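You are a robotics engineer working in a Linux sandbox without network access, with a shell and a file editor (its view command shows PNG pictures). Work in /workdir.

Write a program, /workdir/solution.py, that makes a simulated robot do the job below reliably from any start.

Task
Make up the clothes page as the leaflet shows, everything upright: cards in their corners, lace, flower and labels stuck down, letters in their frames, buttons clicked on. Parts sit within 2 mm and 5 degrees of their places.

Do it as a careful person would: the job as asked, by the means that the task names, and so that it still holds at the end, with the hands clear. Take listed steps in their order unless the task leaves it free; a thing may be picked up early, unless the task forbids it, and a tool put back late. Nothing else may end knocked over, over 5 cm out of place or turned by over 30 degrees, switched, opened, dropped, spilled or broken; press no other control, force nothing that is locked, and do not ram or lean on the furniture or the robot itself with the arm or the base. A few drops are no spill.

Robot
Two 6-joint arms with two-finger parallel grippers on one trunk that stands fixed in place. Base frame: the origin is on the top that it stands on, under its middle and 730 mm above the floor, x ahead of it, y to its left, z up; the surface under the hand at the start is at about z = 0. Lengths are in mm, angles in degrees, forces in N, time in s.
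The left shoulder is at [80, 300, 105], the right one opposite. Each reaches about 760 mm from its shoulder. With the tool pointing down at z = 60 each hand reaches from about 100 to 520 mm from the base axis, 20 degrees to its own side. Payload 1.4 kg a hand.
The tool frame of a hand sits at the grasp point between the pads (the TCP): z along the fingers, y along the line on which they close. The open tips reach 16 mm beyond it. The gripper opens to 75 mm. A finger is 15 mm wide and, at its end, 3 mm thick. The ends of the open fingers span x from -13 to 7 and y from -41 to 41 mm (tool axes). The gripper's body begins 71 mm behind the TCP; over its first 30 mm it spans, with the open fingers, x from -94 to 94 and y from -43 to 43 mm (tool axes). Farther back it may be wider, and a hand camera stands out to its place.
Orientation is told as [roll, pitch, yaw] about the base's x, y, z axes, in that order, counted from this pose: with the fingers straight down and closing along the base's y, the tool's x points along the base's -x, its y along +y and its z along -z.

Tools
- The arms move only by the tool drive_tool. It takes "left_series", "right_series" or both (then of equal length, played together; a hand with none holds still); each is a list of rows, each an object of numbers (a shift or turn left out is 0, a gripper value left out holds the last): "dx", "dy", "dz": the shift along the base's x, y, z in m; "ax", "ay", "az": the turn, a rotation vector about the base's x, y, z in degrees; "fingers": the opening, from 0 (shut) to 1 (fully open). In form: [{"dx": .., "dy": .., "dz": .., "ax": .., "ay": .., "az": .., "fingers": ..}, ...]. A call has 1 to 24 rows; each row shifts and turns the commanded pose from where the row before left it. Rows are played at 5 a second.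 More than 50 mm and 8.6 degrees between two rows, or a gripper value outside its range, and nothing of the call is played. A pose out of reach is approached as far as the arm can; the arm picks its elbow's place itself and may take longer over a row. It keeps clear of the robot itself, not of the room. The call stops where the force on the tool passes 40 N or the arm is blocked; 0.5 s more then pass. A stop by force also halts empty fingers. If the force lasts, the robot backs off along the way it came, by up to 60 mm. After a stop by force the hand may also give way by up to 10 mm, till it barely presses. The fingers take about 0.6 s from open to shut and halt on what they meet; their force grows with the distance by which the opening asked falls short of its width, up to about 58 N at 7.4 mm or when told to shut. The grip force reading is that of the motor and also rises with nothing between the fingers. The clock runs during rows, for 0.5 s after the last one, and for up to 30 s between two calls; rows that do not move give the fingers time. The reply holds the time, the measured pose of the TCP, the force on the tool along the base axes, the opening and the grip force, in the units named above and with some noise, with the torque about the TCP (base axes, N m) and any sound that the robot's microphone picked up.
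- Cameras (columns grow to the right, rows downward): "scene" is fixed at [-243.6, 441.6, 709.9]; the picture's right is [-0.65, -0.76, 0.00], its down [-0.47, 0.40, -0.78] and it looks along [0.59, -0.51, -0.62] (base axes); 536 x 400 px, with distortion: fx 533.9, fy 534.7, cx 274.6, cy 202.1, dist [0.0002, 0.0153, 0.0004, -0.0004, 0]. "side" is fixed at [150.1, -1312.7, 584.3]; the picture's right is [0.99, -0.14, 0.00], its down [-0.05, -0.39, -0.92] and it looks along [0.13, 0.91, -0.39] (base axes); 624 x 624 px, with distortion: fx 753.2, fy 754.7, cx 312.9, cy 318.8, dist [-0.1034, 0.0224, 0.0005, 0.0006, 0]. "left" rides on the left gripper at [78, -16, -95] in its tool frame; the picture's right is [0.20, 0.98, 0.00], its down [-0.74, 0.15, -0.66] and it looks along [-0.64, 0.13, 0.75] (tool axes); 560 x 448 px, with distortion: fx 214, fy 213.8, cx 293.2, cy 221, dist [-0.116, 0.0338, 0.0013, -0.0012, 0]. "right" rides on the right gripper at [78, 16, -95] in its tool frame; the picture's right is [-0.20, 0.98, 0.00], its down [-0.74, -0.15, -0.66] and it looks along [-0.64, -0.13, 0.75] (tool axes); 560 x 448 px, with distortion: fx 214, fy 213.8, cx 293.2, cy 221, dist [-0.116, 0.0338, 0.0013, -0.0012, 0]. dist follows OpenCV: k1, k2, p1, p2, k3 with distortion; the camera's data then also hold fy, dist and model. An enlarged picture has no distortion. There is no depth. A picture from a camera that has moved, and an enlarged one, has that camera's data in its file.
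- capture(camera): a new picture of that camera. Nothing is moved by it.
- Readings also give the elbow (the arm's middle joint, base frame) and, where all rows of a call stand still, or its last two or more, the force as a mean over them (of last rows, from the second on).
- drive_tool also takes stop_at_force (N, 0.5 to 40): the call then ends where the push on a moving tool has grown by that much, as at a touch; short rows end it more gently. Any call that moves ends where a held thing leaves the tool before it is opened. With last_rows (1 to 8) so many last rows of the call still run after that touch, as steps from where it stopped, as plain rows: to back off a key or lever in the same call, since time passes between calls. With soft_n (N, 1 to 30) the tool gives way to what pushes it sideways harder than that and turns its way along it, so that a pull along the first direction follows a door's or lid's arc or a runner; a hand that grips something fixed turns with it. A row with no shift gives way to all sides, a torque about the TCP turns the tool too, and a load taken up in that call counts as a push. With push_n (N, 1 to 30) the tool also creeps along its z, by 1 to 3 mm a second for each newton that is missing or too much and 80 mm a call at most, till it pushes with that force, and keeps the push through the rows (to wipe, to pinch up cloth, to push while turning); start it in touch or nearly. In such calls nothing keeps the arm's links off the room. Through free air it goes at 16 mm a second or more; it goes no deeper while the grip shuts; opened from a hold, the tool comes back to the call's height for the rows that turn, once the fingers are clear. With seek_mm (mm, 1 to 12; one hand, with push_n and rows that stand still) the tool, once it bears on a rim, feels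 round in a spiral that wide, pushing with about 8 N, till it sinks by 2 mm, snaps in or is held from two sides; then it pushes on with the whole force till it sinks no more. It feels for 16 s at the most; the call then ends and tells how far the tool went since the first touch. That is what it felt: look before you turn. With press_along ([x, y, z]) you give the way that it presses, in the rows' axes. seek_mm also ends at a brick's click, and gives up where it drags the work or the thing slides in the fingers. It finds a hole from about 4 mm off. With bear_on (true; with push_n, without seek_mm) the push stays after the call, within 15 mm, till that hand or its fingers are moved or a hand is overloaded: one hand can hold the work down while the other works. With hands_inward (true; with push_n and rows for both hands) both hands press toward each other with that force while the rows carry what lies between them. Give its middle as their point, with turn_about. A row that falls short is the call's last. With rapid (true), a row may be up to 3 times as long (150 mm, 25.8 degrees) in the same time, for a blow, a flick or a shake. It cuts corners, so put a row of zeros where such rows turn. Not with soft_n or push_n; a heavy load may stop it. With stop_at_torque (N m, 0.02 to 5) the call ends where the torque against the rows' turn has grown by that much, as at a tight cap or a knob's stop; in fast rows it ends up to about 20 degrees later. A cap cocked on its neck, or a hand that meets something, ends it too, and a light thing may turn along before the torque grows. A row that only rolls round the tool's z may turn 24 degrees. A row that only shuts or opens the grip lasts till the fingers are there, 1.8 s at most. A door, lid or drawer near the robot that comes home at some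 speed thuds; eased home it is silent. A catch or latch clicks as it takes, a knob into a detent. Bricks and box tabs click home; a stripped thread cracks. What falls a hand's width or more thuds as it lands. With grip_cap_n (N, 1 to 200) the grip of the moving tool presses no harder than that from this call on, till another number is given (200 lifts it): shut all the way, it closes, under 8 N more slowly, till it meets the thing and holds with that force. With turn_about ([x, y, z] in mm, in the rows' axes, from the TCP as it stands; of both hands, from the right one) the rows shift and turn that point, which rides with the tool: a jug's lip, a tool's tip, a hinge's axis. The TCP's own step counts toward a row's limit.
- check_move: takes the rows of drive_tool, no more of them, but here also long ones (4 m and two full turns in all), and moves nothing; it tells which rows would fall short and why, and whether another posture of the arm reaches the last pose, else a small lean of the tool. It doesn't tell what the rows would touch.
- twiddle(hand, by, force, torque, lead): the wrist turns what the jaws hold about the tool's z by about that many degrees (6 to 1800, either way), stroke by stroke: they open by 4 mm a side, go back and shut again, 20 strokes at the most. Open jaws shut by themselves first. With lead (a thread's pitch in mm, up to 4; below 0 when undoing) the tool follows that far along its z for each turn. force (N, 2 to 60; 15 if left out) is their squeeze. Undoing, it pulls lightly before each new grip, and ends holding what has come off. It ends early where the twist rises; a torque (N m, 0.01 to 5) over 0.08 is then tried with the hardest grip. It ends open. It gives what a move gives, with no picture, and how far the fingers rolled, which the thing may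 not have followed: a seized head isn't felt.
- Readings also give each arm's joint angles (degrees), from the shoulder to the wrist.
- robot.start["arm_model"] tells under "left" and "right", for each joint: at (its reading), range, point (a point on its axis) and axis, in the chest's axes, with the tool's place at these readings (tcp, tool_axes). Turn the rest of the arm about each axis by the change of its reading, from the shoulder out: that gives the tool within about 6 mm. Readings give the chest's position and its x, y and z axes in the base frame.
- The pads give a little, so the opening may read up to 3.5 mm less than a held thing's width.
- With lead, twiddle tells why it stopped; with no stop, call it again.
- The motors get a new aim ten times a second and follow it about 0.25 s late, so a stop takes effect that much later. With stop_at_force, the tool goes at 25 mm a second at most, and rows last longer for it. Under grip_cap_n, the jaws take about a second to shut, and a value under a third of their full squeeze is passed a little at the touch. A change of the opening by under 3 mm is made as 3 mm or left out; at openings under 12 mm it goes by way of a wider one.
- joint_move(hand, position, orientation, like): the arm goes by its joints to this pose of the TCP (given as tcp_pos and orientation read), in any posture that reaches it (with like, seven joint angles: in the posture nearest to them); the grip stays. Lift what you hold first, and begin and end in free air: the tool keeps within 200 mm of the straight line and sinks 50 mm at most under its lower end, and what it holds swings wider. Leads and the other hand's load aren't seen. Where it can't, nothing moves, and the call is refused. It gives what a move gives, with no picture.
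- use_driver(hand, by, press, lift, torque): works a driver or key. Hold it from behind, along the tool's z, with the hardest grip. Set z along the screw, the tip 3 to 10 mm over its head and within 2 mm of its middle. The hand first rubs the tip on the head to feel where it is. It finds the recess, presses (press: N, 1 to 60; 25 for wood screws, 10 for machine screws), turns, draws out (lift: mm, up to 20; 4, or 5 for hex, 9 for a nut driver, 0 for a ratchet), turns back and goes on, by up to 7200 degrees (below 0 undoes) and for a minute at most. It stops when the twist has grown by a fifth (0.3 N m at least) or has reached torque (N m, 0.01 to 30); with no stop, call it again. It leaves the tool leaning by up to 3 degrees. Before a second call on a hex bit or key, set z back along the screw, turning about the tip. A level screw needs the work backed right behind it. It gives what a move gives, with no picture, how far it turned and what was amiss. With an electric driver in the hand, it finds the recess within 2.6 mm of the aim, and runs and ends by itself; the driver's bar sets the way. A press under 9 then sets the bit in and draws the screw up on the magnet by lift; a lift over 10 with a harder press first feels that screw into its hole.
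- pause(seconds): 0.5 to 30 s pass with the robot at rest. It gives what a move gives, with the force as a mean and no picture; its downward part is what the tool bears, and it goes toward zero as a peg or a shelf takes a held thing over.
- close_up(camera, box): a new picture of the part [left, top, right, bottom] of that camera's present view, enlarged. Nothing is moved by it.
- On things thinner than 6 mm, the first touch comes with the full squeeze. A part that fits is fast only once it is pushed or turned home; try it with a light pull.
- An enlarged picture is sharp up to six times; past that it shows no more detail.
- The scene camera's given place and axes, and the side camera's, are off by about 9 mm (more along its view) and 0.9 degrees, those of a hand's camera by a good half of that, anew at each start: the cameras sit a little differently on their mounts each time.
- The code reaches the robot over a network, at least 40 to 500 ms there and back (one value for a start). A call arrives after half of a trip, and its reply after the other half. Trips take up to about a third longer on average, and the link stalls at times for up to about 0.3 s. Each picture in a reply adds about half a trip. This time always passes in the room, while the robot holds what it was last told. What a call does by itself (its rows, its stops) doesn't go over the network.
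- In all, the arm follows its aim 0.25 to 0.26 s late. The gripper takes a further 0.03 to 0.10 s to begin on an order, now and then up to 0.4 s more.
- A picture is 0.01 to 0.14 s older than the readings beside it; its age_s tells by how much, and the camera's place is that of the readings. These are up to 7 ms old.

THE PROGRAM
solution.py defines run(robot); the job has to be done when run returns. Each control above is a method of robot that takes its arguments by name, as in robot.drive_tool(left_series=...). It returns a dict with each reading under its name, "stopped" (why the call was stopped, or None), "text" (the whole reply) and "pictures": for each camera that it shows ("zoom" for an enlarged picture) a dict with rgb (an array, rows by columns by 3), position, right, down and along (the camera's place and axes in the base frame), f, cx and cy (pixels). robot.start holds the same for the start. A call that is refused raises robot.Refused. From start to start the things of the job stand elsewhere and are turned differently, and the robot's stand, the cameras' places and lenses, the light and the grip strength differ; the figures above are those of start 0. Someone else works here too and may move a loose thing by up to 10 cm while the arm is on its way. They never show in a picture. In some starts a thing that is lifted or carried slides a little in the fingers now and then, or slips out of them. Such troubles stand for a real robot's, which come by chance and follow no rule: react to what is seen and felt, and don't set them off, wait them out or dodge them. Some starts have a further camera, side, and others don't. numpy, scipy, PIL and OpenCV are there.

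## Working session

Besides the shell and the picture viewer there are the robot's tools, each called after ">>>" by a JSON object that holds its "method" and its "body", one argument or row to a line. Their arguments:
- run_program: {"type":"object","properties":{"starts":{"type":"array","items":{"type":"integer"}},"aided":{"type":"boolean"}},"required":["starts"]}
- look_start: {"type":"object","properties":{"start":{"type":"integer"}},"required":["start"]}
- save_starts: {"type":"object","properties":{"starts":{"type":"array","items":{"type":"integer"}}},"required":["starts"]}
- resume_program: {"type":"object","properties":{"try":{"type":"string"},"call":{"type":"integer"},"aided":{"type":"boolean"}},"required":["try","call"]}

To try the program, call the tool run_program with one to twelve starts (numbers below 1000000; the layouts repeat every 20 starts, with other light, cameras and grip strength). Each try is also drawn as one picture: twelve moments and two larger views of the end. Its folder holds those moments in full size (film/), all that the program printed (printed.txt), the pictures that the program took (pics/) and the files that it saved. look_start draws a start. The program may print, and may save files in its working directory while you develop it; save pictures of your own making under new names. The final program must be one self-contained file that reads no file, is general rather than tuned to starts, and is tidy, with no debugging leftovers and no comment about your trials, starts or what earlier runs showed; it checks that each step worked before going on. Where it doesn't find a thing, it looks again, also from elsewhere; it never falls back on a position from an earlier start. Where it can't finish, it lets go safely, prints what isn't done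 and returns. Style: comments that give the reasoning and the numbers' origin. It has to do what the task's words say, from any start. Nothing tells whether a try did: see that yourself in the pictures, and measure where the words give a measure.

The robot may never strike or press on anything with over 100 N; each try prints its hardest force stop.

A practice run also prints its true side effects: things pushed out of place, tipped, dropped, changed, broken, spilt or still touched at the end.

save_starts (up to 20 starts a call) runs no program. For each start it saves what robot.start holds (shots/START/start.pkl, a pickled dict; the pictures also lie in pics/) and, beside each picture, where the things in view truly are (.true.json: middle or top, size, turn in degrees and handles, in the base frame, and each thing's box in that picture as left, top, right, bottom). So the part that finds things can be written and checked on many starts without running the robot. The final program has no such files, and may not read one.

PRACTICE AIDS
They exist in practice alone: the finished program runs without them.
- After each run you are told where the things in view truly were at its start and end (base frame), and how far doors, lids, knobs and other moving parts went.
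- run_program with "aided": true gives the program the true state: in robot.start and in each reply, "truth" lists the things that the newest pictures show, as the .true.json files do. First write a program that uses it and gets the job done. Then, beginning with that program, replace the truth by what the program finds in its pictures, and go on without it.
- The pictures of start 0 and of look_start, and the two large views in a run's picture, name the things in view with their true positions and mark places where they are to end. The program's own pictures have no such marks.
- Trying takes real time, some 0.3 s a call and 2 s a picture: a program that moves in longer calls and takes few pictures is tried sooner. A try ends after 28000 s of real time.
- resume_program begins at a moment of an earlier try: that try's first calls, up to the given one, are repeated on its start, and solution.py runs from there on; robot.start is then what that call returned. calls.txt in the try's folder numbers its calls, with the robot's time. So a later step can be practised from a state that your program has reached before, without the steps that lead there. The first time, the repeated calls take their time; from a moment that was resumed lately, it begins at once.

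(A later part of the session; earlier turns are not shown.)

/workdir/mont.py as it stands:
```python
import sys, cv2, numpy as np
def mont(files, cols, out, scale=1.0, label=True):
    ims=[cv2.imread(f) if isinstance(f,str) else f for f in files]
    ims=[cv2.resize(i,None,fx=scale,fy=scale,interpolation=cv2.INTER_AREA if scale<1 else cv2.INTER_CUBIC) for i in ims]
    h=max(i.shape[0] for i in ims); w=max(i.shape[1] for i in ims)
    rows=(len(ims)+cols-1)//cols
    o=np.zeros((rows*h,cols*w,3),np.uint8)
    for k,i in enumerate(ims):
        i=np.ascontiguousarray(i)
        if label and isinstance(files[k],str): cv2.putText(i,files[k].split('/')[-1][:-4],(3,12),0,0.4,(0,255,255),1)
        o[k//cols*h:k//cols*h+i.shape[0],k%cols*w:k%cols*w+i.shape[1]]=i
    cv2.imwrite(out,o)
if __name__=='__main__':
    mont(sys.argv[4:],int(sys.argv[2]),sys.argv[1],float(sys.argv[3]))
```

```bash
cd /workdir && cat src/00_head.py src/15_kit.py src/17_parts.py src/42_find.py
```

```text
"""Makes up the clothes page."""
import collections
import contextlib
import copy
import functools
import itertools

import cv2
import numpy as np
from numpy.lib.stride_tricks import sliding_window_view
from numpy.linalg import norm
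from scipy.ndimage import gaussian_filter1d, maximum_filter1d
from scipy.spatial import cKDTree
from scipy.spatial.transform import Rotation

cv2.setNumThreads(1)
DEGREE = np.pi / 180
UP = np.array([0.0, 0, 1])


# ---------------------------------------------------------------------------------------------
# The kit. Page frame: origin on the page's middle, X to the reader's right, Y away, Z up.
# Places are those that the leaflet draws; sizes and heights are those of the kit's pieces.
# ---------------------------------------------------------------------------------------------

TABLE, MAT, STAND = -22, -4, 3
MAT_AREA = (-390, -135), (390, 177)
PAGE_AREA = (-101, -101), (101, 101)
STOPS = [((-48, 102), (48, 113)), ((-48, -113), (48, -102)),
         ((102, -48), (113, 48)), ((-113, -48), (-102, 48))]
STOP_HEIGHT, RIM_HEIGHT, STUD_HEIGHT = 5, 2.5, 4
SLOTS = {"outfit": (-57, 26), "floral": (29, 26), "style": (-57, -54), "brands": (29, -54)}
FRAMES = [(x, 80) for x in range(-75, 76, 25)]
STUDS = [(86, y) for y in (46, 6, -34, -74)]
SIGNS = np.array([(1, 1), (-1, 1), (-1, -1), (1, -1)])


def bar(middle, half):
    return np.subtract(middle, half), np.add(middle, half)


# The legs of the photo corners, and the walls of the letter frames.
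RIMS = ([bar(slot + sign * offset, half) for slot in SLOTS.values() for sign in SIGNS
         for offset, half in (((40, 25), (1.3, 7)), ((34.5, 30.5), (7, 1.3)))]
        + [bar(frame + sign * np.array(offset), half) for frame in FRAMES for sign in (1, -1)
           for offset, half in (((11, 0), (1.3, 12)), ((0, 11), (12, 1.3)))])

# The page's polka dots: 23 rows, every other one shifted by half a step.
DOT_PITCH = 8.989
DOTS = np.array([(x, 99.16 - DOT_PITCH * row, 0) for row in range(23)
                 for x in np.arange(-92.39 - DOT_PITCH / 2 * (row % 2), 99, DOT_PITCH)])
DOT_TREE = cKDTree(DOTS)

# The mat's 25 mm grid, which is printed a little unevenly, as bars between its crossings:
# middle, way along, way across.
GRID_X = np.arange(-375, 376, 25) + np.resize([0.13, 0.25, 0.37, -0.23, -0.11, 0.01], 31)
GRID_Y = np.arange(-129, 172, 25) - np.array([-3, 20, 6, 28, 9, 32, 16, 0, 23, 41, 26, 6, 25]) / 100
GRID = np.array([((x, y + 12.5, MAT), (0, 1, 0), (1, 0, 0)) for x in GRID_X for y in GRID_Y[:-1]]
                + [((x + 12.5, y, MAT), (1, 0, 0), (0, 1, 0)) for x in GRID_X[:-1] for y in GRID_Y])
GRID = GRID[abs(GRID[:, 0]).max(axis=1) > 115]

# Outlines of the letters, in tenths of a millimetre, each with the light side to its right.
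LETTERS = {
    "C": "20,-54 -1,-56 -20,-51 -36,-41 -46,-25 -50,-2 -47,22 -36,41 -20,51 -1,55 24,52 40,43 50,25 31,19 "
         "25,29 19,34 9,37 0,37 -15,32 -24,20 -27,5 -26,-12 -21,-26 -13,-34 -1,-38 14,-37 24,-31 33,-18 "
         "52,-25 48,-34 39,-44 29,-51",
    "L": "42,-53 -37,-53 -37,53 -14,53 -14,-36 42,-36",
    "T": "11,-53 -11,-53 -11,36 -45,36 -45,53 45,53 45,36 11,36",
    "H": "-45,-53 -45,53 -23,53 -23,11 23,11 23,53 45,53 45,-53 23,-53 23,-8 -23,-8 -23,-53",
    "E": "45,-53 -41,-53 -41,53 42,53 42,36 -18,36 -18,9 38,9 38,-8 -18,-8 -18,-36 45,-36",
    "S": "25,-52 4,-55 -20,-53 -34,-47 -44,-35 -47,-25 -25,-22 -22,-30 -18,-34 -6,-38 14,-37 21,-33 24,-27 "
         "24,-20 19,-14 10,-10 -24,-2 -32,3 -38,9 -42,19 -41,34 -36,43 -27,50 -6,55 17,53 32,48 41,37 43,28 "
         "22,25 15,35 3,39 -13,37 -20,29 -19,21 -14,16 29,4 37,-1 43,-8 46,-19 44,-36 37,-45"}
PEARL_RADIUS, PEARL_HEIGHT = 1.95, 6.3     # the bead in the flower's heart, over the flower's middle
OUTLINE, RIDGE, PRINT = range(3)


def circle(count):
    turns = np.arange(count) * 2 * np.pi / count
    return np.c_[np.cos(turns), np.sin(turns)]


def letter_marks(letter):
    """A letter's edges. An edge is a point, the way along the edge and the way across it."""
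    if letter == "O":
        # Two ovals, a hair fuller at the shoulders than at the foot.
        ring = circle(48) @ (1, 1j)
        loops = [ring * (5.51 - 0.05 * ring ** 2 + (0.006 - 0.014j) * ring ** 3 - 0.1 * ring ** 4).real,
                 (ring * (3.49 - 0.33 * ring ** 2 - (0.003 + 0.011j) * ring ** 3 - 0.05 * ring ** 4).real)[::-1]]
    else:
        loops = [np.array([pair.split(",") for pair in LETTERS[letter].split()], float) @ (0.1, 0.1j)]
    marks = []
    for loop in loops:
        corners = np.c_[loop.real, loop.imag, np.full(len(loop), SHAPES["tile"].size[2] / 2)]
        for a, b in zip(np.roll(corners, 1, axis=0), corners):
            count, along = int(norm(b - a) / 1.1) + 1, unit(b - a)
            marks += [(a + (b - a) * (n + 0.5) / count, along, np.cross(along, UP)) for n in range(count)]
    return np.array(marks)


class Shape:
    """An upright box or cylinder with rounded edges, kept as points along those edges."""

    def __init__(self, size, rounding=0.0, is_round=False):
        self.size, self.rounding, self.is_round = np.array(size, float), rounding, is_round
        plan = circle(40) if is_round else SIGNS
        self.corners = np.array([(*xy, z) for xy in plan[::1 + is_round] for z in (1, -1)]) * self.size / 2
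        top = np.c_[plan, np.ones(len(plan))] * (self.size / 2 - rounding)
        bottom = top * (1, 1, -1)
        walls = unit(np.cross(top - np.roll(top, 1, axis=0), UP))
        samples = []
        for k, wall in enumerate(walls):
            for a, b, other in ((top[k - 1], top[k], UP), (bottom[k - 1], bottom[k], -UP),
                                (top[k - 1], bottom[k - 1], walls[k - 1])):
                count = int(norm(b - a) / self.size.max() * 20) + 1
                samples += [(a + (b - a) * (n + 0.5) / count, unit(b - a), wall, other) for n in range(count)]
        self.points, self.along, self.face, self.other_face = np.array(samples).transpose(1, 0, 2)

    def edges(self, eye):
        """The edges that show from `eye`, and whether each is outline or a ridge within it."""
        sight = unit(eye - self.points)
        facing = np.array([(sight * face).sum(axis=1) for face in (self.face, self.other_face)])
        between = self.face + self.other_face
        outline = facing.prod(axis=0) < 0
        shown = outline | ((facing.min(axis=0) > 0.2) & (norm(between, axis=1) < 1.5))
        out = unit(np.cross(self.along, sight))
        out *= np.where((out * between).sum(axis=1) < 0, -1, 1)[:, None]
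        points = self.points + self.rounding * np.where(outline[:, None], out, unit(between))
        return np.stack([points, self.along, out], axis=1)[shown], np.where(outline, OUTLINE, RIDGE)[shown]


SHAPES = {"card": Shape((76, 57, 5)), "lace": Shape((74, 20, 4)), "flower": Shape((26, 26, 16), 3, True),
          "label": Shape((40, 13, 6), 0.5), "tile": Shape((18, 18, 12), 0.8), "button": Shape((16, 16, 10), 0.8, True)}


class Part:
    def __init__(self, name, kind, place, colour, base=None):
        self.name, self.kind, self.shape, self.base = name, kind, SHAPES[kind], base
        self.size = self.shape.size
        self.place = raised(pose(place), self.size[2] / 2)
        self.tint, self.shade = np.array(colour[:2]), colour[2]
        self.is_flat = kind in ("card", "lace", "label")
        self.marks = letter_marks(name[-1]) if kind == "tile" else np.zeros((0, 3, 3))
        self.tumbles = kind in ("tile", "button")
        self.pose = None
        self.stand = None
        self.top_known = not self.tumbles
        self.stuck = False                        # pressed down for good: a pull would lift the page
        self.fast = kind in ("card", "tile")      # the others have to be glued or clicked on first
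        self.done = False
        self.failed_grasps = []

    def unlettered(self):
        twin = copy.copy(self)
        twin.marks = self.marks[:0]
        return twin

    def corners(self, frame=None):
        return apply(self.pose if frame is None else frame, self.shape.corners)

    def edges(self, eye):
        """The shape's edges and the print's, in the part's frame; the latter point to the light side."""
        edges, roles = self.shape.edges(eye)
        sight = unit(eye - UP * self.size[2] / 2)
        marks = self.marks
        if self.kind == "flower":
            across = unit(np.cross(sight, (0.6, 0.8, 0)))
            ring = circle(120) @ np.array([across, np.cross(sight, across)])
            marks = np.stack([UP * PEARL_HEIGHT + PEARL_RADIUS * ring, np.cross(ring, sight), -ring], axis=1)
        if sight[2] < 0.2:
            return edges, roles
        return np.concatenate([edges, marks]), np.r_[roles, np.full(len(marks), PRINT)]


def kit():
    """The parts in the leaflet's order. A colour is log red/green, log blue/green and log
    brightness, all against the page's white."""
    colours = {"outfit": (0.25, 0.09, -0.63), "floral": (0.23, -0.04, -0.31),
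               "style": (0.05, 0.03, -0.2), "brands": (0.1, -0.16, -0.37)}
    parts = [Part(name + " card", "card", (*slot, 0), colours[name]) for name, slot in SLOTS.items()]
    _, floral, _, brands = parts
    x, y = SLOTS["floral"]
    lace = Part("lace", "lace", (x, y, 5), (0.07, 0.03, -0.22), floral)
    parts += [lace, Part("flower", "flower", (x - 18, y, 9), (0.21, -0.135, -0.9), lace)]
    x, y = SLOTS["brands"]
    parts += [Part(name + " label", "label", (x - 8, y + up, 5), colour, brands) for name, up, colour in (
        ("grey", 17, (-0.02, 0.05, -0.46)), ("red", 0, (0.73, 0.1, -0.67)), ("black", -17, (0, 0, -1.0)))]
    tints = (0.82, 0.1), (0.42, -0.45), (0.15, -0.7), (-0.33, -0.33), (-0.62, 0.01), (-0.34, 0.36), (0.22, 0.42)
    parts += [Part("letter " + letter, "tile", (*frame, 0), (*tint, -0.8))
              for letter, frame, tint in zip("CLOTHES", FRAMES, tints)]
    return parts + [Part(f"button {n}", "button", (*stud, 0), (0.14, -0.36, -0.55)) for n, stud in enumerate(STUDS, 1)]


# ---------------------------------------------------------------------------------------------
# Finding parts
# ---------------------------------------------------------------------------------------------

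MAT_TINT, TABLE_TINT = np.array([-0.21, -0.01]), np.array([0.07, -0.16])
POOR_FIT, FAIR_FIT, GOOD_FIT = 0.5, 0.6, 0.85      # shares of a part's edges that the picture has


def is_bare(colours):
    """Whether a colour is the mat's, the table's or a blend of the two."""
    tints, span = tint_of(colours) - MAT_TINT, TABLE_TINT - MAT_TINT
    return norm(tints - np.clip(tints @ span / (span @ span), -0.1, 1.1)[..., None] * span, axis=-1) < 0.055


def opened(mask, radius):
    return cv2.morphologyEx(np.uint8(mask), cv2.MORPH_OPEN, disc(radius))


def candidates(view, room, spot):
    """Yields (part, point on a line of sight) where a wide picture may show a missing part.
    Parts that the caller finds meanwhile are left out from then on."""
    pitch = 1.5
    grid = sheet(spot[:2] - (220, 180), spot[:2] + (220, 180), pitch)
    colours, seen = view.sample(grid)
    colours = blur(colours, 0.7)
    eye = view.camera[:3, 3]
    usable = ((cv2.erode(np.uint8(seen), disc(10 / pitch), borderValue=0) > 0) & (unit(eye - grid)[..., 2] > 0.64)
              & (under(room.clutter, eye + (grid - eye) * (1 - TABLE / eye[2])) < TABLE + 25))

    def free():
        mask = np.zeros(seen.shape, np.uint8)
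        for part in room.parts:
            if part.pose is not None and norm(part.pose[:3, 3] - spot) < 280:
                shadow = (view.on_level(view.project(part.corners()), 0) - grid[0, 0])[:, :2] / pitch
                cv2.fillConvexPoly(mask, cv2.convexHull(np.int32(np.clip(shadow, -999, 999))), 1)
        return cv2.dilate(mask, disc(2)) == 0

    # Flat parts are islands on the mat. Sides and stands add to their size; a grey one's rim fades into the mat.
    things = seen & free() & (under(room.floor, grid) == MAT) & (likeness(colours, MAT_TINT) < 0.1)
    for outline in cv2.findContours(opened(things, 3), cv2.RETR_EXTERNAL, cv2.CHAIN_APPROX_SIMPLE)[0]:
        middle, sides, _ = cv2.minAreaRect(outline)
        x, y = np.clip(np.int32(middle), 0, np.subtract(seen.shape[::-1], 1))
        island = cv2.erode(cv2.fillPoly(np.zeros(seen.shape, np.uint8), [outline], 1), disc(2)) > 0
        extras = {part: np.sort(sides)[::-1] * pitch - part.size[:2] for part in room.parts if part.is_flat}
        fitting = [part for part, extra in extras.items() if -11 < extra.min() and extra.max() < 22]
        for part in sorted(fitting, key=lambda part: colour_gap(part, colours[island]))[:2]:
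            if part.pose is None and (usable & free())[y, x]:
                yield part, grid[y, x]

    # The others are spots of their own tint, outside any card that isn't known yet.
    usable &= opened(things, 19 / pitch) == 0
    missing = {tuple(part.tint): part for part in room.parts if part.pose is None and not part.is_flat}
    spots = []
    for part in missing.values():
        like = np.float32(likeness(colours, part.tint) * (seen & free()))
        strength = blur(like, 4 / pitch) - blur(like, 12 / pitch)
        peaks = usable & (strength == cv2.dilate(strength, disc(9))) & (strength > 0.3)
        spots += [(strength[y, x], y, x, tuple(part.tint)) for y, x in np.argwhere(peaks)]
    for _, y, x, tint in sorted(spots, reverse=True)[:16]:
        part = next((part for part in room.parts if part.pose is None and tuple(part.tint) == tint), None)
        if part and free()[y, x]:
            yield part, grid[y, x]


def colour_gap(part, colours):
    """How unlike a part these colours are on average; shade counts little."""
    mean = colours.reshape(-1, 3).mean(axis=0)
    return np.hypot(norm(tint_of(mean) - part.tint), 0.2 * (mean.mean() - part.shade))


def face_points(part, share):
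    """A grid on the middle of a part's top."""
    half = part.size[:2] / 2 * share
    return sheet(-half, half, half.min() / 6, part.size[2] / 2).reshape(-1, 3)


def foot_of(part, frame):
    return part.corners(frame)[:, 2].min()


def lies(part, leaning):
    """Turns in which a part may lie, one for each way that it can look."""
    if part.is_flat:
        # Until its print is known, a part counts as laid out for the reader, give or take 90 degrees.
        limit = 180 if len(part.marks) else 90
        tips = [rot(*(tip * way), 0) for tip in (8, 20) for way in circle(4)] if leaning else [np.eye(3)]
        return [rot(0, 0, yaw) @ tip for yaw in range(-limit, limit, 3) for tip in tips]
    # A button on its side may rest on its rim, some degrees off level.
    tips = (15, 30, 45, 60, 75) if leaning else {"flower": (0,), "tile": (0, 90), "button": (0, 83, 90)}[part.kind]
    return [rot(0, 0, yaw) @ rot(tip, 0, 0) for tip in tips
            for yaw in range(0, {0: 1 if part.shape.is_round else 90, 90: 180}.get(tip, 360), 6 + 4 * leaning)]


def recognise(view, room, part, point, reach, on_stand):
    """The pose of a part that lies somewhere within `reach` of a line of sight, or None."""
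    pixel = view.project(point)
    ground = np.concatenate([view.on_level(pixel, height) for height in (8, TABLE)])
    levels = {STAND} if on_stand else {*under(room.floor, ground), *under(view.relief, ground)}
    uneven = np.ptp(under(view.relief, ground.mean(axis=0) + sheet((-1, -1), (1, 1), 0.2) * (reach + part.size[0] / 2)))
    plain = part if part.kind != "tile" else part.unlettered()
    best, quality, to_beat = None, 0.0, 0.0
    for leaning in (False, True):
        frames = [pose(view.on_level(pixel, level - foot_of(part, pose(axes=axes)))[0], axes)
                  for level in levels for axes in lies(part, leaning)]
        ties = loosely(part, 0.5 if on_stand else 3, 10 if leaning else 0.3)
        found = search_shape(view, plain, frames, reach)
        flat, on_side = ([pair for pair in found if (abs(pair[1][2, 2]) > 0.7) == way] for way in (True, False))
        for score, frame in flat[:6 if part.is_flat else 4] + on_side[:4]:
            if on_stand:
                frame = slid(view, frame, STAND - foot_of(part, frame))
            # The page's wooden stops have a button's colour and width.
            if part.kind == "button" and under(room.floor, slid(view, frame, 3 - frame[2, 3])[:3, 3]) == STOP_HEIGHT:
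                continue
            frame, share = fit_shape(view, plain, frame, ties)
            merit = score * share
            if part.kind == "tile" and read_letter(view, part, frame) is not None:
                merit *= 1.4    # a tile on its side can have the outline of one that lies flat
            elif part.tumbles and share - 3 * runs_on(view, part, frame) < (0.68 if part.kind == "tile" else POOR_FIT):
                merit /= 2      # it may be the end of something longer, such as a label or a strip of wood
            # A leaning pose has more ways to fit, so it has to fit clearly better.
            if merit > max(quality, to_beat):
                best, quality = frame, merit
        if on_stand or not uneven or not 0.15 < quality < (0.75 if part.kind == "tile" else 0.55):
            break
        to_beat = 1.45 * quality
    if quality < 0.35 or not has_colour_of(view, room, part, best):
        return None
    return set_down(view, plain, best, on_stand)


def rim_points(view, part, frame, inset):
    """Points that lie this far within a part's outline."""
    edges, roles = part.shape.edges(apply(inverse(frame), view.camera[:3, 3]))
    return apply(frame, (edges[:, 0] - inset * edges[:, 2])[roles == OUTLINE])


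def runs_on(view, part, frame):
    """The share of an outline that has the same colour on both sides."""
    points = [rim_points(view, part, frame, inset) for inset in (1, -1)]
    (inside, outside), seen = view.sample(np.array(points))
    return np.mean((norm(contrasts(inside - outside) * (0.6, 1, 1), axis=1) < 0.09) & seen[1] & view.reaches(points[0]))


def has_colour_of(view, room, part, frame):
    """Whether what fills this outline is in full view, and more like this part than like another."""
    points = apply(frame, face_points(part, 0.9)) if part.is_flat else rim_points(view, part, frame, 1.5)
    colours, seen = view.sample(points)
    shown = seen & view.reaches(points)
    rivals = [other for other in room.parts if other.kind == part.kind or not (part.is_flat or other.is_flat)]
    if seen.mean() < 0.85 or shown.mean() < 0.3:
        return False
    colours = colours[shown]
    if not part.is_flat:
        # Shaded sides lose much of their colour, so the more vivid half counts.
        vividness = norm(tint_of(colours), axis=1)
        colours = colours[vividness >= np.median(vividness)]
    limits = [0.12 + 0.2 * norm(part.tint) if part.is_flat else 0.35] + [colour_gap(other, colours) for other in rivals]
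    return colour_gap(part, colours) <= min(limits)


def loosely(part, height, tilt):
    """Ties for a fit. Of the flower only the pearl is fitted, which tells no turn and no distance."""
    return firmness([5, 5, 0.05, 0.01, 0.01, 0.01] if part.kind == "flower" else [5, 5, height, tilt, tilt, 8])


def slid(view, frame, rise):
    """The frame slid along its line of sight till it is that much higher."""
    sight = view.camera[:3, 3] - frame[:3, 3]
    return moved(frame, sight * rise / sight[2])


def set_down(view, part, frame, on_stand):
    """Size tells distance only to a few millimetres, so the part is slid along the line of
    sight onto the nearest thing that can bear it."""
    levels = np.unique(STAND if on_stand else under(view.relief, frame[:3, 3] + sheet((-6, -6), (6, 6), 3)))
    rise = min(levels - foot_of(part, frame), key=abs)
    return frame if abs(rise) > 8 else fit_shape(view, part, slid(view, frame, rise), loosely(part, 0.1, 0.3))[0]


def track(view, part, frame, stiffness, turns=(), reach=0):
    """A part's pose near a known one, and the share of its edges that fit there. If they fit
    badly, it is also sought within `reach`, turned by each of `turns`."""
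    part = part if part.top_known else part.unlettered()
    best, most = fit_shape(view, part, frame, stiffness)
    if reach and most < GOOD_FIT:
        frames = [moved(frame, np.r_[0, 0, 0, turn]) for turn in turns]
        for _, nearest in search_shape(view, part, frames, reach)[:4]:
            found, share = fit_shape(view, part, nearest, stiffness, frame)
            # Among so many poses one will fit by chance, so it has to fit clearly better.
            if share > max(FAIR_FIT, most + 0.1):
                best, most = found, share
    return best, most


def seated(part):
    """A part's pose, made level at the height of its place."""
    return pose((*part.pose[:2, 3], part.place[2, 3]), rot(0, 0, np.arctan2(*part.pose[1::-1, 0]) / DEGREE))


def check_place(view, part):
    """The pose of a part that was last seen at its place; None if it doesn't show there."""
    if part.pose is None or not part.top_known or norm((part.pose - part.place)[:3, 3]) > 5:
        return None
    frame, share = track(view, part, seated(part), loosely(part, 0.1, 0.3), np.outer((-4, 0, 4), UP), 3)
    if part.kind == "card":
        frame, share = track(view, part, frame, loosely(part, 0.1, 2))     # it may ride on a corner's rim
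    return frame if share > (0.8 if part.tumbles else 0.65) else None


def find_top(view, part):
    """Turns the pose of a tile or button within its outline to suit the face that shows.
    Gives False if no face shows well enough to tell."""
    frame = part.pose if view.facing(part.pose) > 0 else part.pose @ pose(axes=rot(180, 0, 0))
    points = apply(frame, face_points(part, 0.6 if part.kind == "tile" else 0.42))
    colours, seen = view.sample(points)
    seen &= view.reaches(points)
    if view.facing(frame) < 0.25 or seen.mean() < 0.6:
        return False
    dark, middle, light = np.percentile(colours[seen].mean(axis=1), (6, 50, 94))
    if part.kind == "tile":
        lettered = read_letter(view, part, frame)
        if lettered is None and light - dark > 0.35:
            return False
        underside, frame = lettered is None, frame if lettered is None else lettered
    else:
        underside = middle - dark > 0.25      # the socket is a dark hole
    part.pose = frame @ pose(axes=rot(180 * underside, 0, 0))
    return True
```

```bash
cd /workdir && ./show 022_start52 51 58 68 321 c=2 w=520
```

```text
(no output)
```

View /workdir/v/a.png

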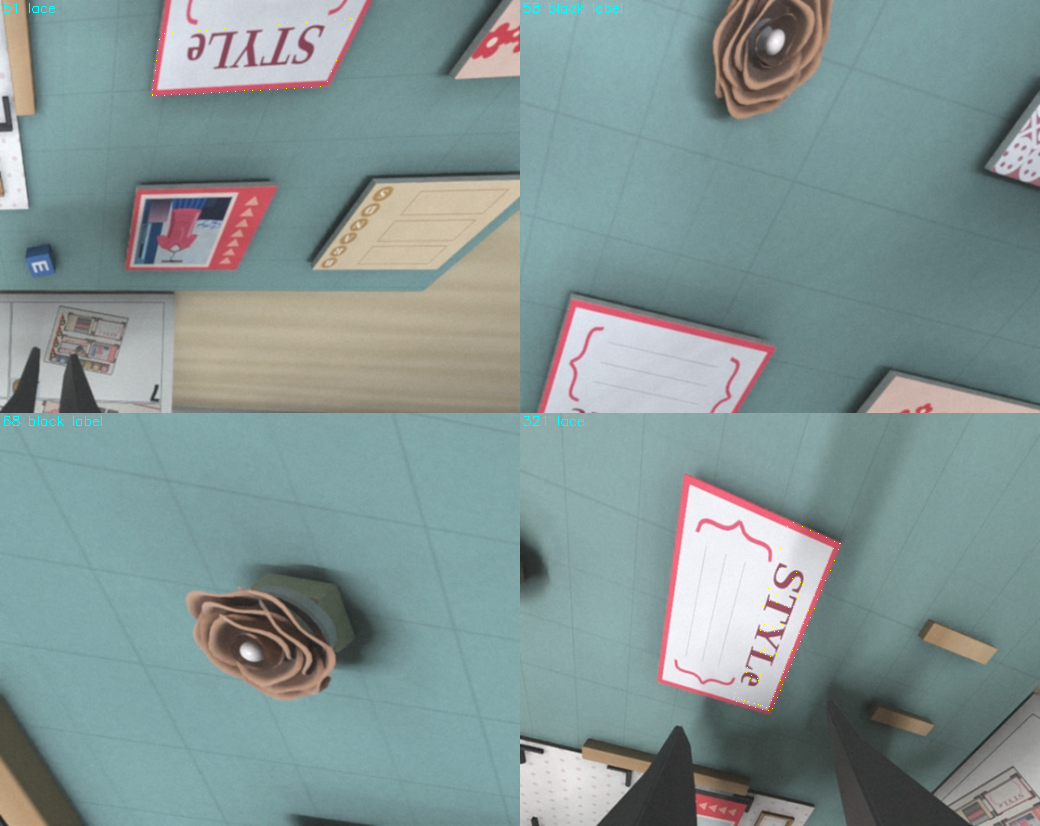

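```bash
cd /workdir && cat src/70_job.py src/40_room.py
```

```text
# ---------------------------------------------------------------------------------------------
# The job
# ---------------------------------------------------------------------------------------------

# Pictures of these spots from 210 mm up cover the mat and the table round it.
SURVEY = [np.array([side * x, y, MAT], float) for side in (-1, 1)
          for x, y in ((100, 140), (130, -10), (130, -150), (360, -150), (360, 0), (330, 150))]
ALL_SIDES = (0, 90, 180, 270)


@contextlib.contextmanager
def attempt(subject):
    try:
        yield
    except Mishap as mishap:
        print(f"{subject}: {mishap}")


class Job:
    def __init__(self, robot):
        self.parts = kit()
        self.room = Room(self.parts)
        self.hands = [Hand(robot, side, self.room) for side in ("right", "left")]

    def use(self, hand):
        """The arms share the page, so the one that isn't needed goes out of the way."""
        for other in self.hands:
            if other is not hand:
                other.park()
        return hand

    def get_ready(self):
        for hand in self.hands:
            self.use(hand).calibrate()
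        feet = [hand.foot() for hand in self.hands]
        # The arms' own bases, and the foot of the camera mast behind them.
        for foot in feet + [np.mean(feet, axis=0) - (0, 60)]:
            self.room.add(foot + 46 * circle(16), 110)
        # The robot counts a low beam between the bases as its trunk, and keeps the hands off it.
        self.room.add([foot + (0, y) for foot in feet for y in (-46, 46)], TABLE + 30)
        for spot in SURVEY:
            with attempt("survey"):
                hand = self.go_look(spot, 210, (0,))
                hand.look(WIDE_BOX)      # sharp enough for the grid, which teaches the arm's errors out here
                self.scan(hand, spot)

    def go_look(self, spot, height, yaws, slant=0.35):
        """Brings a camera over a spot, from one of these sides if it can be had. Gives the hand."""
        for sides in (yaws, ALL_SIDES):
            options = [(*hand.vantage(spot, height, sides, slant), hand) for hand in self.hands]
            cost, goal, hand = min(options, key=lambda option: option[0] + 12 * option[2].parked)
            if np.isfinite(cost):
                self.use(hand).travel(goal, 12 if height > 150 else 60)
                return hand
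        raise Mishap("no camera can be brought over the spot")

    def scan(self, hand, spot):
        """Takes a wide picture; forgets the parts that have gone and looks into what may be a missing one."""
        view = hand.look()
        self.room.note(view)
        for part in self.parts:
            if part.pose is not None and not part.done and unit(view.camera[:3, 3] - part.pose[:3, 3])[2] > 0.64:
                colours, seen = view.sample(part.pose[:3, 3] + sheet((-4, -4), (4, 4), 1).reshape(-1, 3))
                if seen.all() and likeness(colours.mean(axis=0), MAT_TINT) > 0.5 and colours.std(axis=0).max() < 0.1:
                    part.pose = None
        for part, point in candidates(view, self.room, spot):
            self.identify(hand, part, point, 8 if part.tumbles else 14)

    def identify(self, hand, part, point, reach):
        """Looks for a part near a point in an enlarged picture."""
        view = hand.look(hand.box(point, norm(part.size) / 2 + 0.8 * reach), part)
        part.pose = check_place(view, part)
        near_stand = not part.tumbles and (part.stand is None or norm((point - part.stand)[:2]) < part.size[0] / 2)
        # A grasp that closed on nothing may mean that it lies lower than was thought.
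        for on_stand in ((True, False), (False, True))[len(part.failed_grasps) % 3 == 2] if near_stand else (False,):
            if part.pose is None:
                part.pose = recognise(view, self.room, part, point, reach, on_stand)
                if part.pose is not None and on_stand and part.stand is None:
                    part.stand = part.pose[:3, 3]
                    self.room.add(part.corners(), STAND)
        # Buttons are all alike, so one may turn up under two names.
        for twin in self.parts:
            if twin.kind == part.kind == "button" and twin is not part and apart(twin.pose, part.pose) < 10:
                (part if twin.done or twin.stuck else twin).pose = None
        if part.pose is not None and part.tumbles:
            part.top_known = find_top(view, part)
        if part.pose is not None and part.is_flat and apart(part.pose, part.place) > 10:
            learn_print(view, part)
        return view

    def inspect(self, part):
        """Looks closely at where a part was last seen."""
        spot, normal = part.pose[:3, 3].copy(), part.pose[:3, 2]
        spot[2] = min(spot[2], under(self.room.heights(without=part), spot) + 10)
        # A view that misled once would do so again.
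        turn = (0, 35, -35)[len(part.failed_grasps) % 3]
        if abs(normal[2]) < 0.7:
            yaw = np.arctan2(normal[0], -normal[1]) / DEGREE + turn
            hand = self.go_look(spot, 125, (yaw, yaw + 180), 0.7)
        else:
            hand = self.go_look(spot, 135, np.add(ALL_SIDES, turn))
        self.scan(hand, spot)
        if part.pose is not None and norm((part.pose[:3, 3] - spot)[:2]) < 1:
            self.identify(hand, part, spot, 8)
            if part.pose is None:
                self.scan(hand, spot)
        if part.pose is None:
            self.identify(hand, part, spot, 50)

    def locate(self, part):
        """Finds out where a part lies now, looking from more and more places if need be."""
        last = part.place[:3, 3] if part.pose is None else part.pose[:3, 3]
        if part.pose is not None:
            self.inspect(part)
        for yaws, spot in itertools.product(((-60, 60), (0,)), sorted([last] + SURVEY, key=lambda spot: norm(spot - last))):
            if part.pose is not None:
                return
            with attempt(part.name):
                self.scan(self.go_look(spot, 190, yaws), spot)
                if part.pose is not None:
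                    self.inspect(part)

    @staticmethod
    def in_place(part):
        if part.pose is None or not (part.fast and part.top_known):
            return False
        miss = gap(part.place, part.pose)
        if part.kind == "button":
            return norm(miss[:3]) < 2 and part.pose[2, 2] > np.cos(5 * DEGREE)
        if part.base:
            return norm(miss[:3]) < 2 and norm(miss[3:]) < 5
        # Corners and frames leave 0.8 mm of play; what is clearly further out sits on their rim.
        return (abs(part.corners() - part.corners(part.place)) < (1.4, 1.4, 2)).all()

    def move(self, part, aside=False):
        """Makes the part's next move. Gives False if there is none."""
        planner = Planner(self.room, self.hands, part)
        if part.tumbles and (drag := planner.next_drag()):
            hand, start, shift = drag
            self.use(hand).drag(start, shift)
            part.pose = moved(part.pose, shift)
        elif move := planner.next_move(aside or not part.top_known):
            self.use(move.hand)
            Handling(part, move).carry_out()
        else:
            return False
        return True

    def make_room(self, part):
        """Moves a tile or button that lies close to the part, or to its place, out of the way."""
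        for other in self.parts:
            near = min(apart(other.pose, part.pose), apart(other.pose, part.place)) < norm(part.size) / 2 + 25
            if near and other.tumbles and not other.done and other is not part:
                self.locate(other)
                if other.pose is not None and self.move(other, aside=True):
                    return True
        return False

    def place(self, part):
        """Looks and moves by turns until the part is seen in its place."""
        for _ in range(8):
            with attempt(part.name):
                self.locate(part)
                part.done = self.in_place(part)
                if part.done:
                    part.pose = seated(part)
                if part.done or part.pose is None:
                    return
                part.stuck &= apart(part.pose, part.place) < (40 if part.base else 2.5)
                if part.stuck or not (self.move(part) or self.make_room(part)):
                    return

    def make_up(self):
        """Works through the steps in their order; what fails gets another turn at its step's end."""
        for _, parts in itertools.groupby(self.parts, lambda part: part.kind):
            for part in list(parts) * 2:
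                if not part.done and (part.base is None or part.base.done):
                    self.place(part)

    def look_over(self):
        """Strikes off whatever no longer shows in its place."""
        for x, y in SIGNS * 45:
            hand = self.go_look(np.array([x, y, 0.0]), 160, ALL_SIDES)
            view = hand.look(hand.box((x, y, 0), 70))
            for part in self.parts:
                if part.done and (part.place[0, 3] > 0, part.place[1, 3] > 0) == (x > 0, y > 0):
                    view.relief = self.room.heights(without=part)
                    part.done = check_place(view, part) is not None


def run(robot):
    job = Job(robot)
    try:
        job.get_ready()
        job.make_up()
        job.look_over()
        job.make_up()
        job.use(None)
    except (Mishap, robot.Refused) as trouble:
        print("Gave up:", trouble)
    left = [part.name for part in job.parts if not part.done]
    print("Not done: " + ", ".join(left) if left else "The page is made up.")


# ---------------------------------------------------------------------------------------------
# What the hand must keep clear of
# ---------------------------------------------------------------------------------------------

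FULL_OPENING = 75
FINGER_FRONT, FINGER_BACK = 5.7, -6.5    # the flat end of a finger, along the hand's x


def finger(opening, heights):
    """Points on the finger at +y, at these heights over its end. It is a plate with one upright
    edge and one at 45 degrees, 3 mm thick at the end and 24 mm at the root."""
    return np.array([(x, opening / 2 + y, -h) for h in heights
                     for x in np.linspace(FINGER_BACK - h, FINGER_FRONT, 3)
                     for y in (0, np.interp(h, (0, 28, 66), (2.8, 8, 24)))])


def jaws(opening):
    one = finger(opening, (0, 3, 6, 10, 15, 21, 28, 40))
    return np.vstack([one, one * (1, -1, 1)])


# The undersides of the gripper's body, of the camera and of the wrist, in the hand frame.
BODY = np.array([*itertools.product((-94, -60, -27, 6), (-48, -16, 16, 48), (-72,)),
                 *itertools.product((55, 105), (-40, -13, 13, 40), (-88, -140)),
                 *itertools.product((-100, -44, 12), (-50, 50), (-180,))])


# Height maps of the work place have one cell to the millimetre.
MAP_LOW, MAP_HIGH = np.array([-600, -400]), np.array([640, 400])


def cells(points):
    return np.int32(np.clip(np.asarray(points)[..., :2], MAP_LOW, MAP_HIGH) - MAP_LOW + 0.5)


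def under(heights, points):
    at = cells(points)
    return heights[at[..., 1], at[..., 0]]


def headroom(heights, frames, points):
    """For each frame, how far its points could sink before one touches."""
    frames = np.float32(frames).reshape(-1, 4, 4)
    placed = np.float32(points) @ frames[:, :3, :3].transpose(0, 2, 1) + frames[:, None, :3, 3]
    return (placed[..., 2] - under(heights, placed)).min(axis=1)


def grown(heights, margin):
    return cv2.dilate(heights, disc(margin) if margin < 5 else np.ones((2 * margin + 1,) * 2))


class Room:
    """What is known of the work place."""

    def __init__(self, parts):
        self.parts = parts
        self.floor = np.full((MAP_HIGH - MAP_LOW + 1)[::-1], TABLE, np.float32)
        for areas, height in (([MAT_AREA], MAT), ([PAGE_AREA], 0), (STOPS, STOP_HEIGHT), (RIMS, RIM_HEIGHT),
                              ([bar(stud, 2) for stud in STUDS], STUD_HEIGHT)):
            for low, high in areas:
                cv2.rectangle(self.floor, cells(low), cells(high), height, -1)
        self.fixed = self.floor.copy()
        self.clutter = self.floor.copy()
        self.table = sheet(MAP_LOW, MAP_HIGH, 2, TABLE)
        self.seen, self.bare = np.zeros((2, *self.table.shape[:2]), bool)

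    def add(self, corners, height):
        """Enters a thing that stays where it is."""
        top = np.full_like(self.fixed, TABLE)
        cv2.fillConvexPoly(top, cv2.convexHull(cells(corners)), height)
        self.fixed = np.maximum(self.fixed, top)

    def note(self, view):
        """Enters as clutter whatever big patch of the table no picture has shown bare."""
        colours, seen = view.sample(self.table)
        seen &= norm(self.table - view.camera[:3, 3], axis=2) < 420
        self.seen |= seen
        self.bare |= opened(seen & is_bare(blur(colours, 0.7)), 2) > 0
        covered = opened(self.seen & ~self.bare & (self.floor[::2, ::2] == TABLE), 9)
        # Beside the mat that is a crumpled cloth; behind it, the leaflet, leaning back by 30 degrees.
        rise = np.minimum(4 * 2 * cv2.distanceTransform(covered, cv2.DIST_L2, 3), 45)
        x, y, (end, back) = self.table[..., 0], self.table[..., 1], MAT_AREA[1]
        foot = (covered > 0) & (abs(x) < end) & (y > back) & (y < back + 45)
        if foot.any():
            rise = np.where((x >= x[foot].min()) & (x <= x[foot].max()) & (y > back),
                            1.8 * np.maximum(y - y[foot].min(), 0), rise)
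        self.clutter = cv2.resize(np.float32(TABLE + rise), self.floor.shape[::-1])

    def heights(self, without=None):
        """The map with all known parts on it."""
        heights = self.floor.copy()
        known = [part.corners() for part in self.parts if part.pose is not None and part is not without]
        for corners in sorted(known, key=lambda points: points[:, 2].max()):
            cv2.fillConvexPoly(heights, cv2.convexHull(cells(corners)), corners[:, 2].max())
        return np.maximum(heights, np.maximum(self.fixed, self.clutter))
```

```bash
cd /workdir && cat dev/why.py && python dev/why.py 022_start52 70 2>&1 | tail -20; cat dev/recdiff.py; cat dev/lib.py | head -80
```

```text
exec(open('/workdir/dev/lib.py').read())
run=sys.argv[1]; ims=[]
_fs,_ss,_hc,_rl=fit_shape,search_shape,has_colour_of,read_letter
def fit_shape(v,p,F,*a):
    r=_fs(v,p,F,*a); print('   fit',r[0][:3,3].round(1),r[0][:3,2].round(1),f'{r[1]:.2f}'); ims.append(draw(v,p,r[0],txt=f'{r[1]:.2f}',size=200)); return r
def search_shape(*a):
    r=_ss(*a); print('  search',[round(float(x[0]),2) for x in r[:4]]); return r
def has_colour_of(*a):
    r=_hc(*a); print('  colour',r); return r
for v,room,ev in replay(run,[int(x) for x in sys.argv[2:]]):
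    for e in ev:
        if e['kind']=='rec': print(v.n,e['part'],e['args']); F=recognise(v,room,v.part,*e['args']); print('  ->',None if F is None else F[:3,3])
M(ims[:18],6)
70 flower (array([-188.5,  -69. ,    0. ]), 14, True)
  search [0.51]
   fit [-195.4  -79.6   11. ] [-0. -0.  1.] 0.63
  -> None
70 flower (array([-188.5,  -69. ,    0. ]), 14, False)
  search [0.51]
   fit [-189.8  -74.7    4.7] [-0. -0.  1.] 0.65
  -> None
exec(open('/workdir/dev/lib.py').read())
n=0
for run in sys.argv[1:]:
  for v,room,ev in replay(run,pred=lambda c,ev:any(e['kind']=='rec' and e['marks'] is None and e['args'][1]<20 for e in ev)):
    for e in ev:
      if e['kind']=='rec':
        F=recognise(v,room,v.part,*e['args']); o=e['out']; n+=1
        if (F is None)!=(o is None) or (F is not None and norm((F-o)[:3,3])>.5): print(run[-2:],v.n,e['part'],None if o is None else o[:3,3].round(),'->',None if F is None else F[:3,3].round(),end='; ')
print(n)
import os
os.environ['OMP_NUM_THREADS']=os.environ['OPENBLAS_NUM_THREADS']='1'
import sys, glob, pickle, time, json; sys.path[:0]=['/workdir/dev','/workdir']
for f in sorted(glob.glob('/workdir/src/*.py')): exec(compile(open(f).read(),f,'exec'))
from mont import mont
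for f in glob.glob('/workdir/v/a.png'): os.remove(f)
from vis0 import grid as gridlab, save, load
np.set_printoptions(precision=2, suppress=True, linewidth=170)
def start(i): return pickle.load(open(f'/workdir/shots/{i}/start.pkl','rb'))
def orth(v,F,x0,x1,y0,y1,res,step=None,lab=1,gain=1):
    o=cv2.remap(v.rgb,np.float32(v.project(apply(F,sheet((x0,y0),(x1,y1),res)[::-1]))),None,cv2.INTER_CUBIC)
    o=np.clip(o*float(gain),0,255).astype(np.uint8)
    return gridlab(o,x0,y1,res,step,lab) if step else o
def M(ims,cols,out='a.png',scale=1.0): mont([np.ascontiguousarray(i[...,::-1]) for i in ims],cols,'/workdir/v/'+out,scale)
def views7():
    log=load('007_start0'); S=start(0); E=pickle.load(open('/workdir/dev/err0.pkl','rb')); V={}; models={}
    for s in E: models[s]=ArmModel(S,s); models[s].errors=E[s]
    for k,e in enumerate(log):
        if e['kind']!='pic': continue
        m=models[e['side']]; q=m.solve(m.told,camera_pose(e['pic'])@inverse(m.mount),e['q']); c,sl=m.camera(q); v=View(e['pic'],c)
        v.n=fit_dots(v,find_dots(v,104),np.linalg.inv(m.scatter(sl))); v.e=e; V[k]=v
        if e['tag']=='n': last=v
        elif not v.n and last.n: v.camera=last.camera
    return V,models
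def getview(e):
    v=View.__new__(View); v.__dict__.update(e['view']); v.rgb=cv2.imdecode(v.rgb,1); v.clear=np.ones(v.rgb.shape[:2],np.uint8); v.e=e; v.relief=FLOOR; return v
FLOOR=Room([]).floor
S10=(1,2,6,7,9,12,14,16,18)
def pics(run,*t): return [getview(e) for e in load(run) if e['kind']=='pic' and tuple(e['tag'][:len(t)])==t]
def truth(s):
    T=pickle.load(open(f'/workdir/runs/010_start{s}/start.pkl','rb'))['truth']; Y=[t for t in T if t['name']=='style card'][0]['centre'][1]-205
    return [dict(t,p=np.array([Y-t['centre'][1],t['centre'][0]-336.5,t['centre'][2]-22.])) for t in T]
def prepared(run):
    V=pics(run); W={}; Tp={}
    for side in ('left','right'):
        mine=[v for v in V if v.e['side']==side]
        t=[v for v in mine if v.e['tag']==('tips',)][0]; Tp[side]=measure_fingertips(t,t.e['tips'],t.e['w'])
        for v in mine: v.tips=Tp[side]; hide_gripper(v,Tp[side],v.e['w'])
        w=np.median([page_white(v) for v in mine if v.e['tag']==('cal',) and v.dots],axis=0)
        for v in mine: v.white=w
    return V
NAMES='outfit floral style brands lace flower grey red black C L O T H E S'.split()
def draw(v,part,F,crop=True,txt='',size=240,gain=1.3):
    i=np.clip(v.rgb*float(gain),0,255).astype(np.uint8); p,r=part.edges(apply(inverse(F),v.camera[:3,3])); px=v.project(apply(F,p[:,0]))
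    c=(px.max(0)+px.min(0))/2; h=(px.max(0)-px.min(0)).max()*.65; k=size/2/h
    i=cv2.warpAffine(i,np.array([[k,0,size/2-k*c[0]],[0,k,size/2-k*c[1]]]),(size,size))
    for q,b in zip((px-c)*k+size/2,r): i[int(round(q[1])),int(round(q[0]))]=((255,255,0),(0,255,255),(0,0,255))[b]
    cv2.putText(i,txt,(2,12),0,.42,(255,255,255),1); return i
def cached():
    f='/tmp/v10.pkl'
    if not os.path.exists(f): pickle.dump({s:[(v.tips,v.white) for v in prepared(f'010_start{s}')] for s in S10},open(f,'wb'))
    C=pickle.load(open(f,'rb'))
    for s in S10:
        V=pics(f'010_start{s}')
        for v,(t,w) in zip(V,C[s]):
            v.tips,v.white=t,w
            if v.e['tag'][0]!='cal': hide_gripper(v,t,v.e['w'])
        yield s,V,truth(s)
def stream(run):
    with open(f'/workdir/runs/{run}/log.pk','rb') as f:
        for _ in range(100000):
            try: yield pickle.load(f)
            except Exception: return
def replay(run,ns=None,pred=None):
    """yields (view, room, events) for pictures numbered ns"""
    P=kit(); room=Room(P); cur=None; ev=[]
    def make():
        v=getview(cur); hide_gripper(v,cur['tips'],cur['w']); v.n=cur['n']
        for p,F in zip(P,cur['poses']): p.pose=F
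        v.part=None
        for e in ev:
            v.part=p=[p for p in P if p.name==e['part']][0]
            if e['marks'] is not None: p.marks=e['marks']
            p.top_known=e.get('top',True)
        v.relief=room.heights(v.part); return v,room,ev
    ok=lambda: cur is not None and (ns is None or cur['n'] in ns) and (pred is None or pred(cur,ev))
    for e in stream(run):
        if e['kind']=='room': room.fixed,room.clutter=np.float32(e['fixed']),np.float32(e['clutter'])
        if e['kind'] in('rec','track'): ev.append(e)
        if e['kind']=='pic':
```

```bash
cd /workdir && cat src/25_fit.py
```

```text
# ---------------------------------------------------------------------------------------------
# Fitting a part's shape to a picture
# ---------------------------------------------------------------------------------------------

def tint_of(colours):
    """Red and blue against green: the part of a colour that shade leaves alone."""
    return colours[..., [0, 2]] - colours[..., 1:2]


def tint_gap(colours, tint):
    """Distance from a tint, which gloss and deep shade may thin down to two thirds."""
    tints = tint_of(colours)
    strength = np.clip(tints @ tint / max(tint @ tint, 1e-6), 0.65, 1.25)
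    return norm(tints - strength[..., None] * tint, axis=-1)


def likeness(colours, tint):
    return np.exp(-0.5 * (tint_gap(colours, tint) / (0.025 + 0.08 * norm(tint))) ** 2)


def contrasts(colours):
    """Channels in which to look for edges; tint counts double, since shadows have none."""
    return np.concatenate([colours.mean(axis=-1, keepdims=True), 2 * tint_of(colours)], axis=-1)


def search_shape(view, part, frames, reach):
    """Slides each of these poses, which share a line of sight, up to `reach` across that line.
    Gives (score, slid pose) for all, best first: edges must meet edges that run the same way."""
    eye = view.camera[:3, 3]
    sight = frames[0][:3, 3] - eye
    across = unit(np.cross(view.camera[:3, 1], sight))
    screen = pose(eye, np.c_[across, np.cross(unit(sight), across), unit(sight)])
    distance, pitch = norm(sight), min(1.0, part.size.max() / 30)
    slide = int(reach / pitch)
    half = slide + int(0.7 * norm(part.size) / pitch) + 4
    colours, seen = view.sample(apply(screen, sheet([-half * pitch] * 2, [half * pitch] * 2, pitch, distance)))
    seen = cv2.erode(np.uint8(seen), disc(1)) > 0
    down, right = np.gradient(blur(contrasts(colours), 1.0), axis=(0, 1))
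    ways = np.arange(12) * np.pi / 12
    steep = np.array([norm(right * np.cos(way) + down * np.sin(way), axis=2) for way in ways], np.float32)
    steep = np.maximum(steep - 1.5 * np.roll(steep, 6, axis=0), 0)
    window = (2 * slide + 1,) * 2
    edginess = sliding_window_view(np.where(seen, steep / (steep + 0.04), 0.2), window, axis=(1, 2))
    smooth = blur(colours, 1.0)
    own = 1 - likeness(smooth, MAT_TINT) if part.is_flat else likeness(smooth, part.tint)
    own = sliding_window_view(np.float32(np.where(seen, own, 0.3)), window)

    results = []
    for frame in frames:
        # A flat part's print is too fine for this search.
        edges, roles = (part.shape if part.is_flat else part).edges(apply(inverse(frame), eye))
        points, along, out = edges.transpose(1, 0, 2)
        local = apply(inverse(screen) @ frame, [points, points + along, points - 1.3 * out, points + 1.3 * out])
        on, ahead, inside, outside = local[..., :2] / local[..., 2:] * distance / pitch + half - slide + 0.5
        way = np.int32(np.round(np.arctan2(*(ahead - on).T[::-1]) * 12 / np.pi) + 6) % 12
        on, inside, outside = np.int32(np.clip([on, inside, outside], 0, 2 * (half - slide)))[..., ::-1]
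        evidence = edginess[way, *on.T]
        if not (part.is_flat and len(part.marks)):
            rim = roles == OUTLINE
            evidence[rim] = (evidence[rim] + own[*inside[rim].T] - own[*outside[rim].T]) / 2
        x, y = cv2.minMaxLoc(evidence.mean(axis=0))[3]
        scale = pitch * norm(frame[:3, 3] - eye) / distance
        frame = moved(frame, screen[:3, :2] @ (x - slide, y - slide) * scale)
        shown = view.reaches(apply(frame, points))
        results.append((evidence[shown, y, x].sum() / max(shown.sum(), 0.65 * len(shown)), frame))
    return sorted(results, key=lambda result: -result[0])


def measure_edges(view, frame, edges, signed, reach):
    """How far across each of these edges the picture has one, how clear that is (0 for none),
    and whether the place can be seen at all. Signed edges must go from dark to light."""
    points, along, out = edges.transpose(1, 0, 2)
    offsets = np.arange(-reach - 0.6, reach + 0.61, 0.1)
    lines = points[:, None] + offsets[:, None] * out[:, None]
    colours, seen = view.sample(apply(frame, [lines + shift * along[:, None] for shift in (-0.3, 0, 0.3)]))
    slopes = gaussian_filter1d(contrasts(colours.mean(axis=0)), 1.8, axis=1, order=1)
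    # A blurred edge lies where the brightness itself is steepest, not its logarithm.
    light = gaussian_filter1d(np.exp(colours.mean(axis=(0, 3))), 1.8, axis=1)
    steep = norm(slopes, axis=2) * light / light.mean(axis=1, keepdims=True)
    steep *= (slopes[..., 0] > 0) | ~np.reshape(signed, (-1, 1))
    index = 6 + (steep * np.exp(-0.5 * (offsets / reach) ** 2))[:, 6:-6].argmax(axis=1)
    rows = np.arange(len(points))
    for _ in range(2):
        index += steep[rows[:, None], index[:, None] + (-1, 0, 1)].argmax(axis=1) - 1
    before, peak, after = (steep[rows, index + k] for k in (-1, 0, 1))
    found = offsets[index] + 0.05 * (before - after) / np.minimum(before - 2 * peak + after, -1e-9)
    shown = seen[1, rows, index] & view.reaches(apply(frame, points))
    good = shown & (peak >= np.maximum(before, after)) & (peak > 0.008)
    return np.where(good, found, 0), good * peak / (peak + 0.01), shown


def fit_shape(view, part, frame, stiffness, anchor=None):
    """Draws a pose that is within a millimetre or so onto the picture's edges. Gives it with
    the share of its edges that the picture has. `stiffness` ties it to `anchor`."""
    anchor = frame if anchor is None else anchor
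    for reach in (1.5, 0.9, 0.6):
        edges, roles = part.edges(apply(inverse(frame), view.camera[:3, 3]))
        # A rounded ridge has no sharp place, and neither has the outline of petals.
        used = roles == PRINT if part.kind == "flower" else (roles != RIDGE) | (part.shape.rounding == 0)
        if not used.any():
            return frame, 0.0
        found, clarity, shown = measure_edges(view, frame, edges[used], roles[used] == PRINT, reach)
        good = clarity > 0
        if good.sum() < 8:
            return frame, 0.0
        points, along, out = edges[used][good].transpose(1, 0, 2)
        targets = apply(frame, points + found[good, None] * out)
        normals = unit(np.cross(targets - view.camera[:3, 3], along @ frame[:3, :3].T))

        def residuals(trial):
            return ((apply(trial, points) - targets) * normals).sum(axis=1) * clarity[good]
        # Neighbouring points err alike: together they are worth about a dozen.
        frame = robust_fit(residuals, anchor, stiffness * good.sum() / 12, reach / 4, rounds=8, first=frame)
    return frame, (np.abs(residuals(frame)) < 0.3 * clarity[good]).sum() / max(shown.sum(), 0.4 * len(shown))


def learn_print(view, part):
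    """Notes the clearest edges of a flat part's print; they tell it from whatever lies behind."""
    pitch, inside = 0.15, part.size[:2] / 2 - 1.2
    grid = sheet(-inside, inside, pitch, part.size[2] / 2)
    outline = fit_shape(view, part.unlettered(), part.pose, firmness([5, 5, 2, 0.5, 0.5, 8]))[0]
    colours, seen = view.sample(apply(outline, grid))
    light = blur(np.exp(colours.mean(axis=2)), 0.25 / pitch)
    slopes = np.dstack([*np.gradient(light, pitch)[::-1], np.zeros_like(light)])
    steep = norm(slopes, axis=2) * cv2.erode(np.uint8(seen), disc(0.5 / pitch), borderValue=0)
    peaks = (steep == cv2.dilate(steep, disc(np.sqrt(inside.prod()) / 20 / pitch))) & (steep > 0.15 * light)
    across = unit(slopes[peaks])
    marks = np.stack([grid[peaks], np.cross(across, UP), across], axis=1)
    part.marks = marks[np.argsort(-steep[peaks])[:200]]


def read_letter(view, part, frame):
    """Of the eight ways in which a tile fills this outline, the one whose letter the picture
    shows; None if it shows none."""
    points, _, across = part.marks[..., :2].transpose(1, 0, 2)
    # What a slightly wrong pose or a blurred, fatter stroke would do to the edges.
    allowed = np.c_[across, across * points[:, :1], across * points[:, 1:], np.ones(len(points))]
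    best, least = None, 0.2
    for flip, turn in itertools.product((0, 180), (0, 90, 180, 270)):
        trial = frame @ pose(axes=rot(flip, 0, 0) @ rot(0, 0, turn))
        if view.facing(trial) > 0.2:
            found, clarity, shown = measure_edges(view, trial, part.marks, True, 1.2)
            good = clarity > 0.6
            if good.mean() > 0.6:
                found -= allowed @ np.linalg.lstsq(np.vstack([allowed[good], np.diag([0, 0, 20, 20, 20, 20, 1])]),
                                                   np.r_[found[good], np.zeros(7)], rcond=None)[0]
                misfit = np.sqrt(np.mean(np.where(good, np.minimum(abs(found), 0.4), 0.4)[shown] ** 2))
                if misfit < least:
                    best, least = trial, misfit
    return best
```

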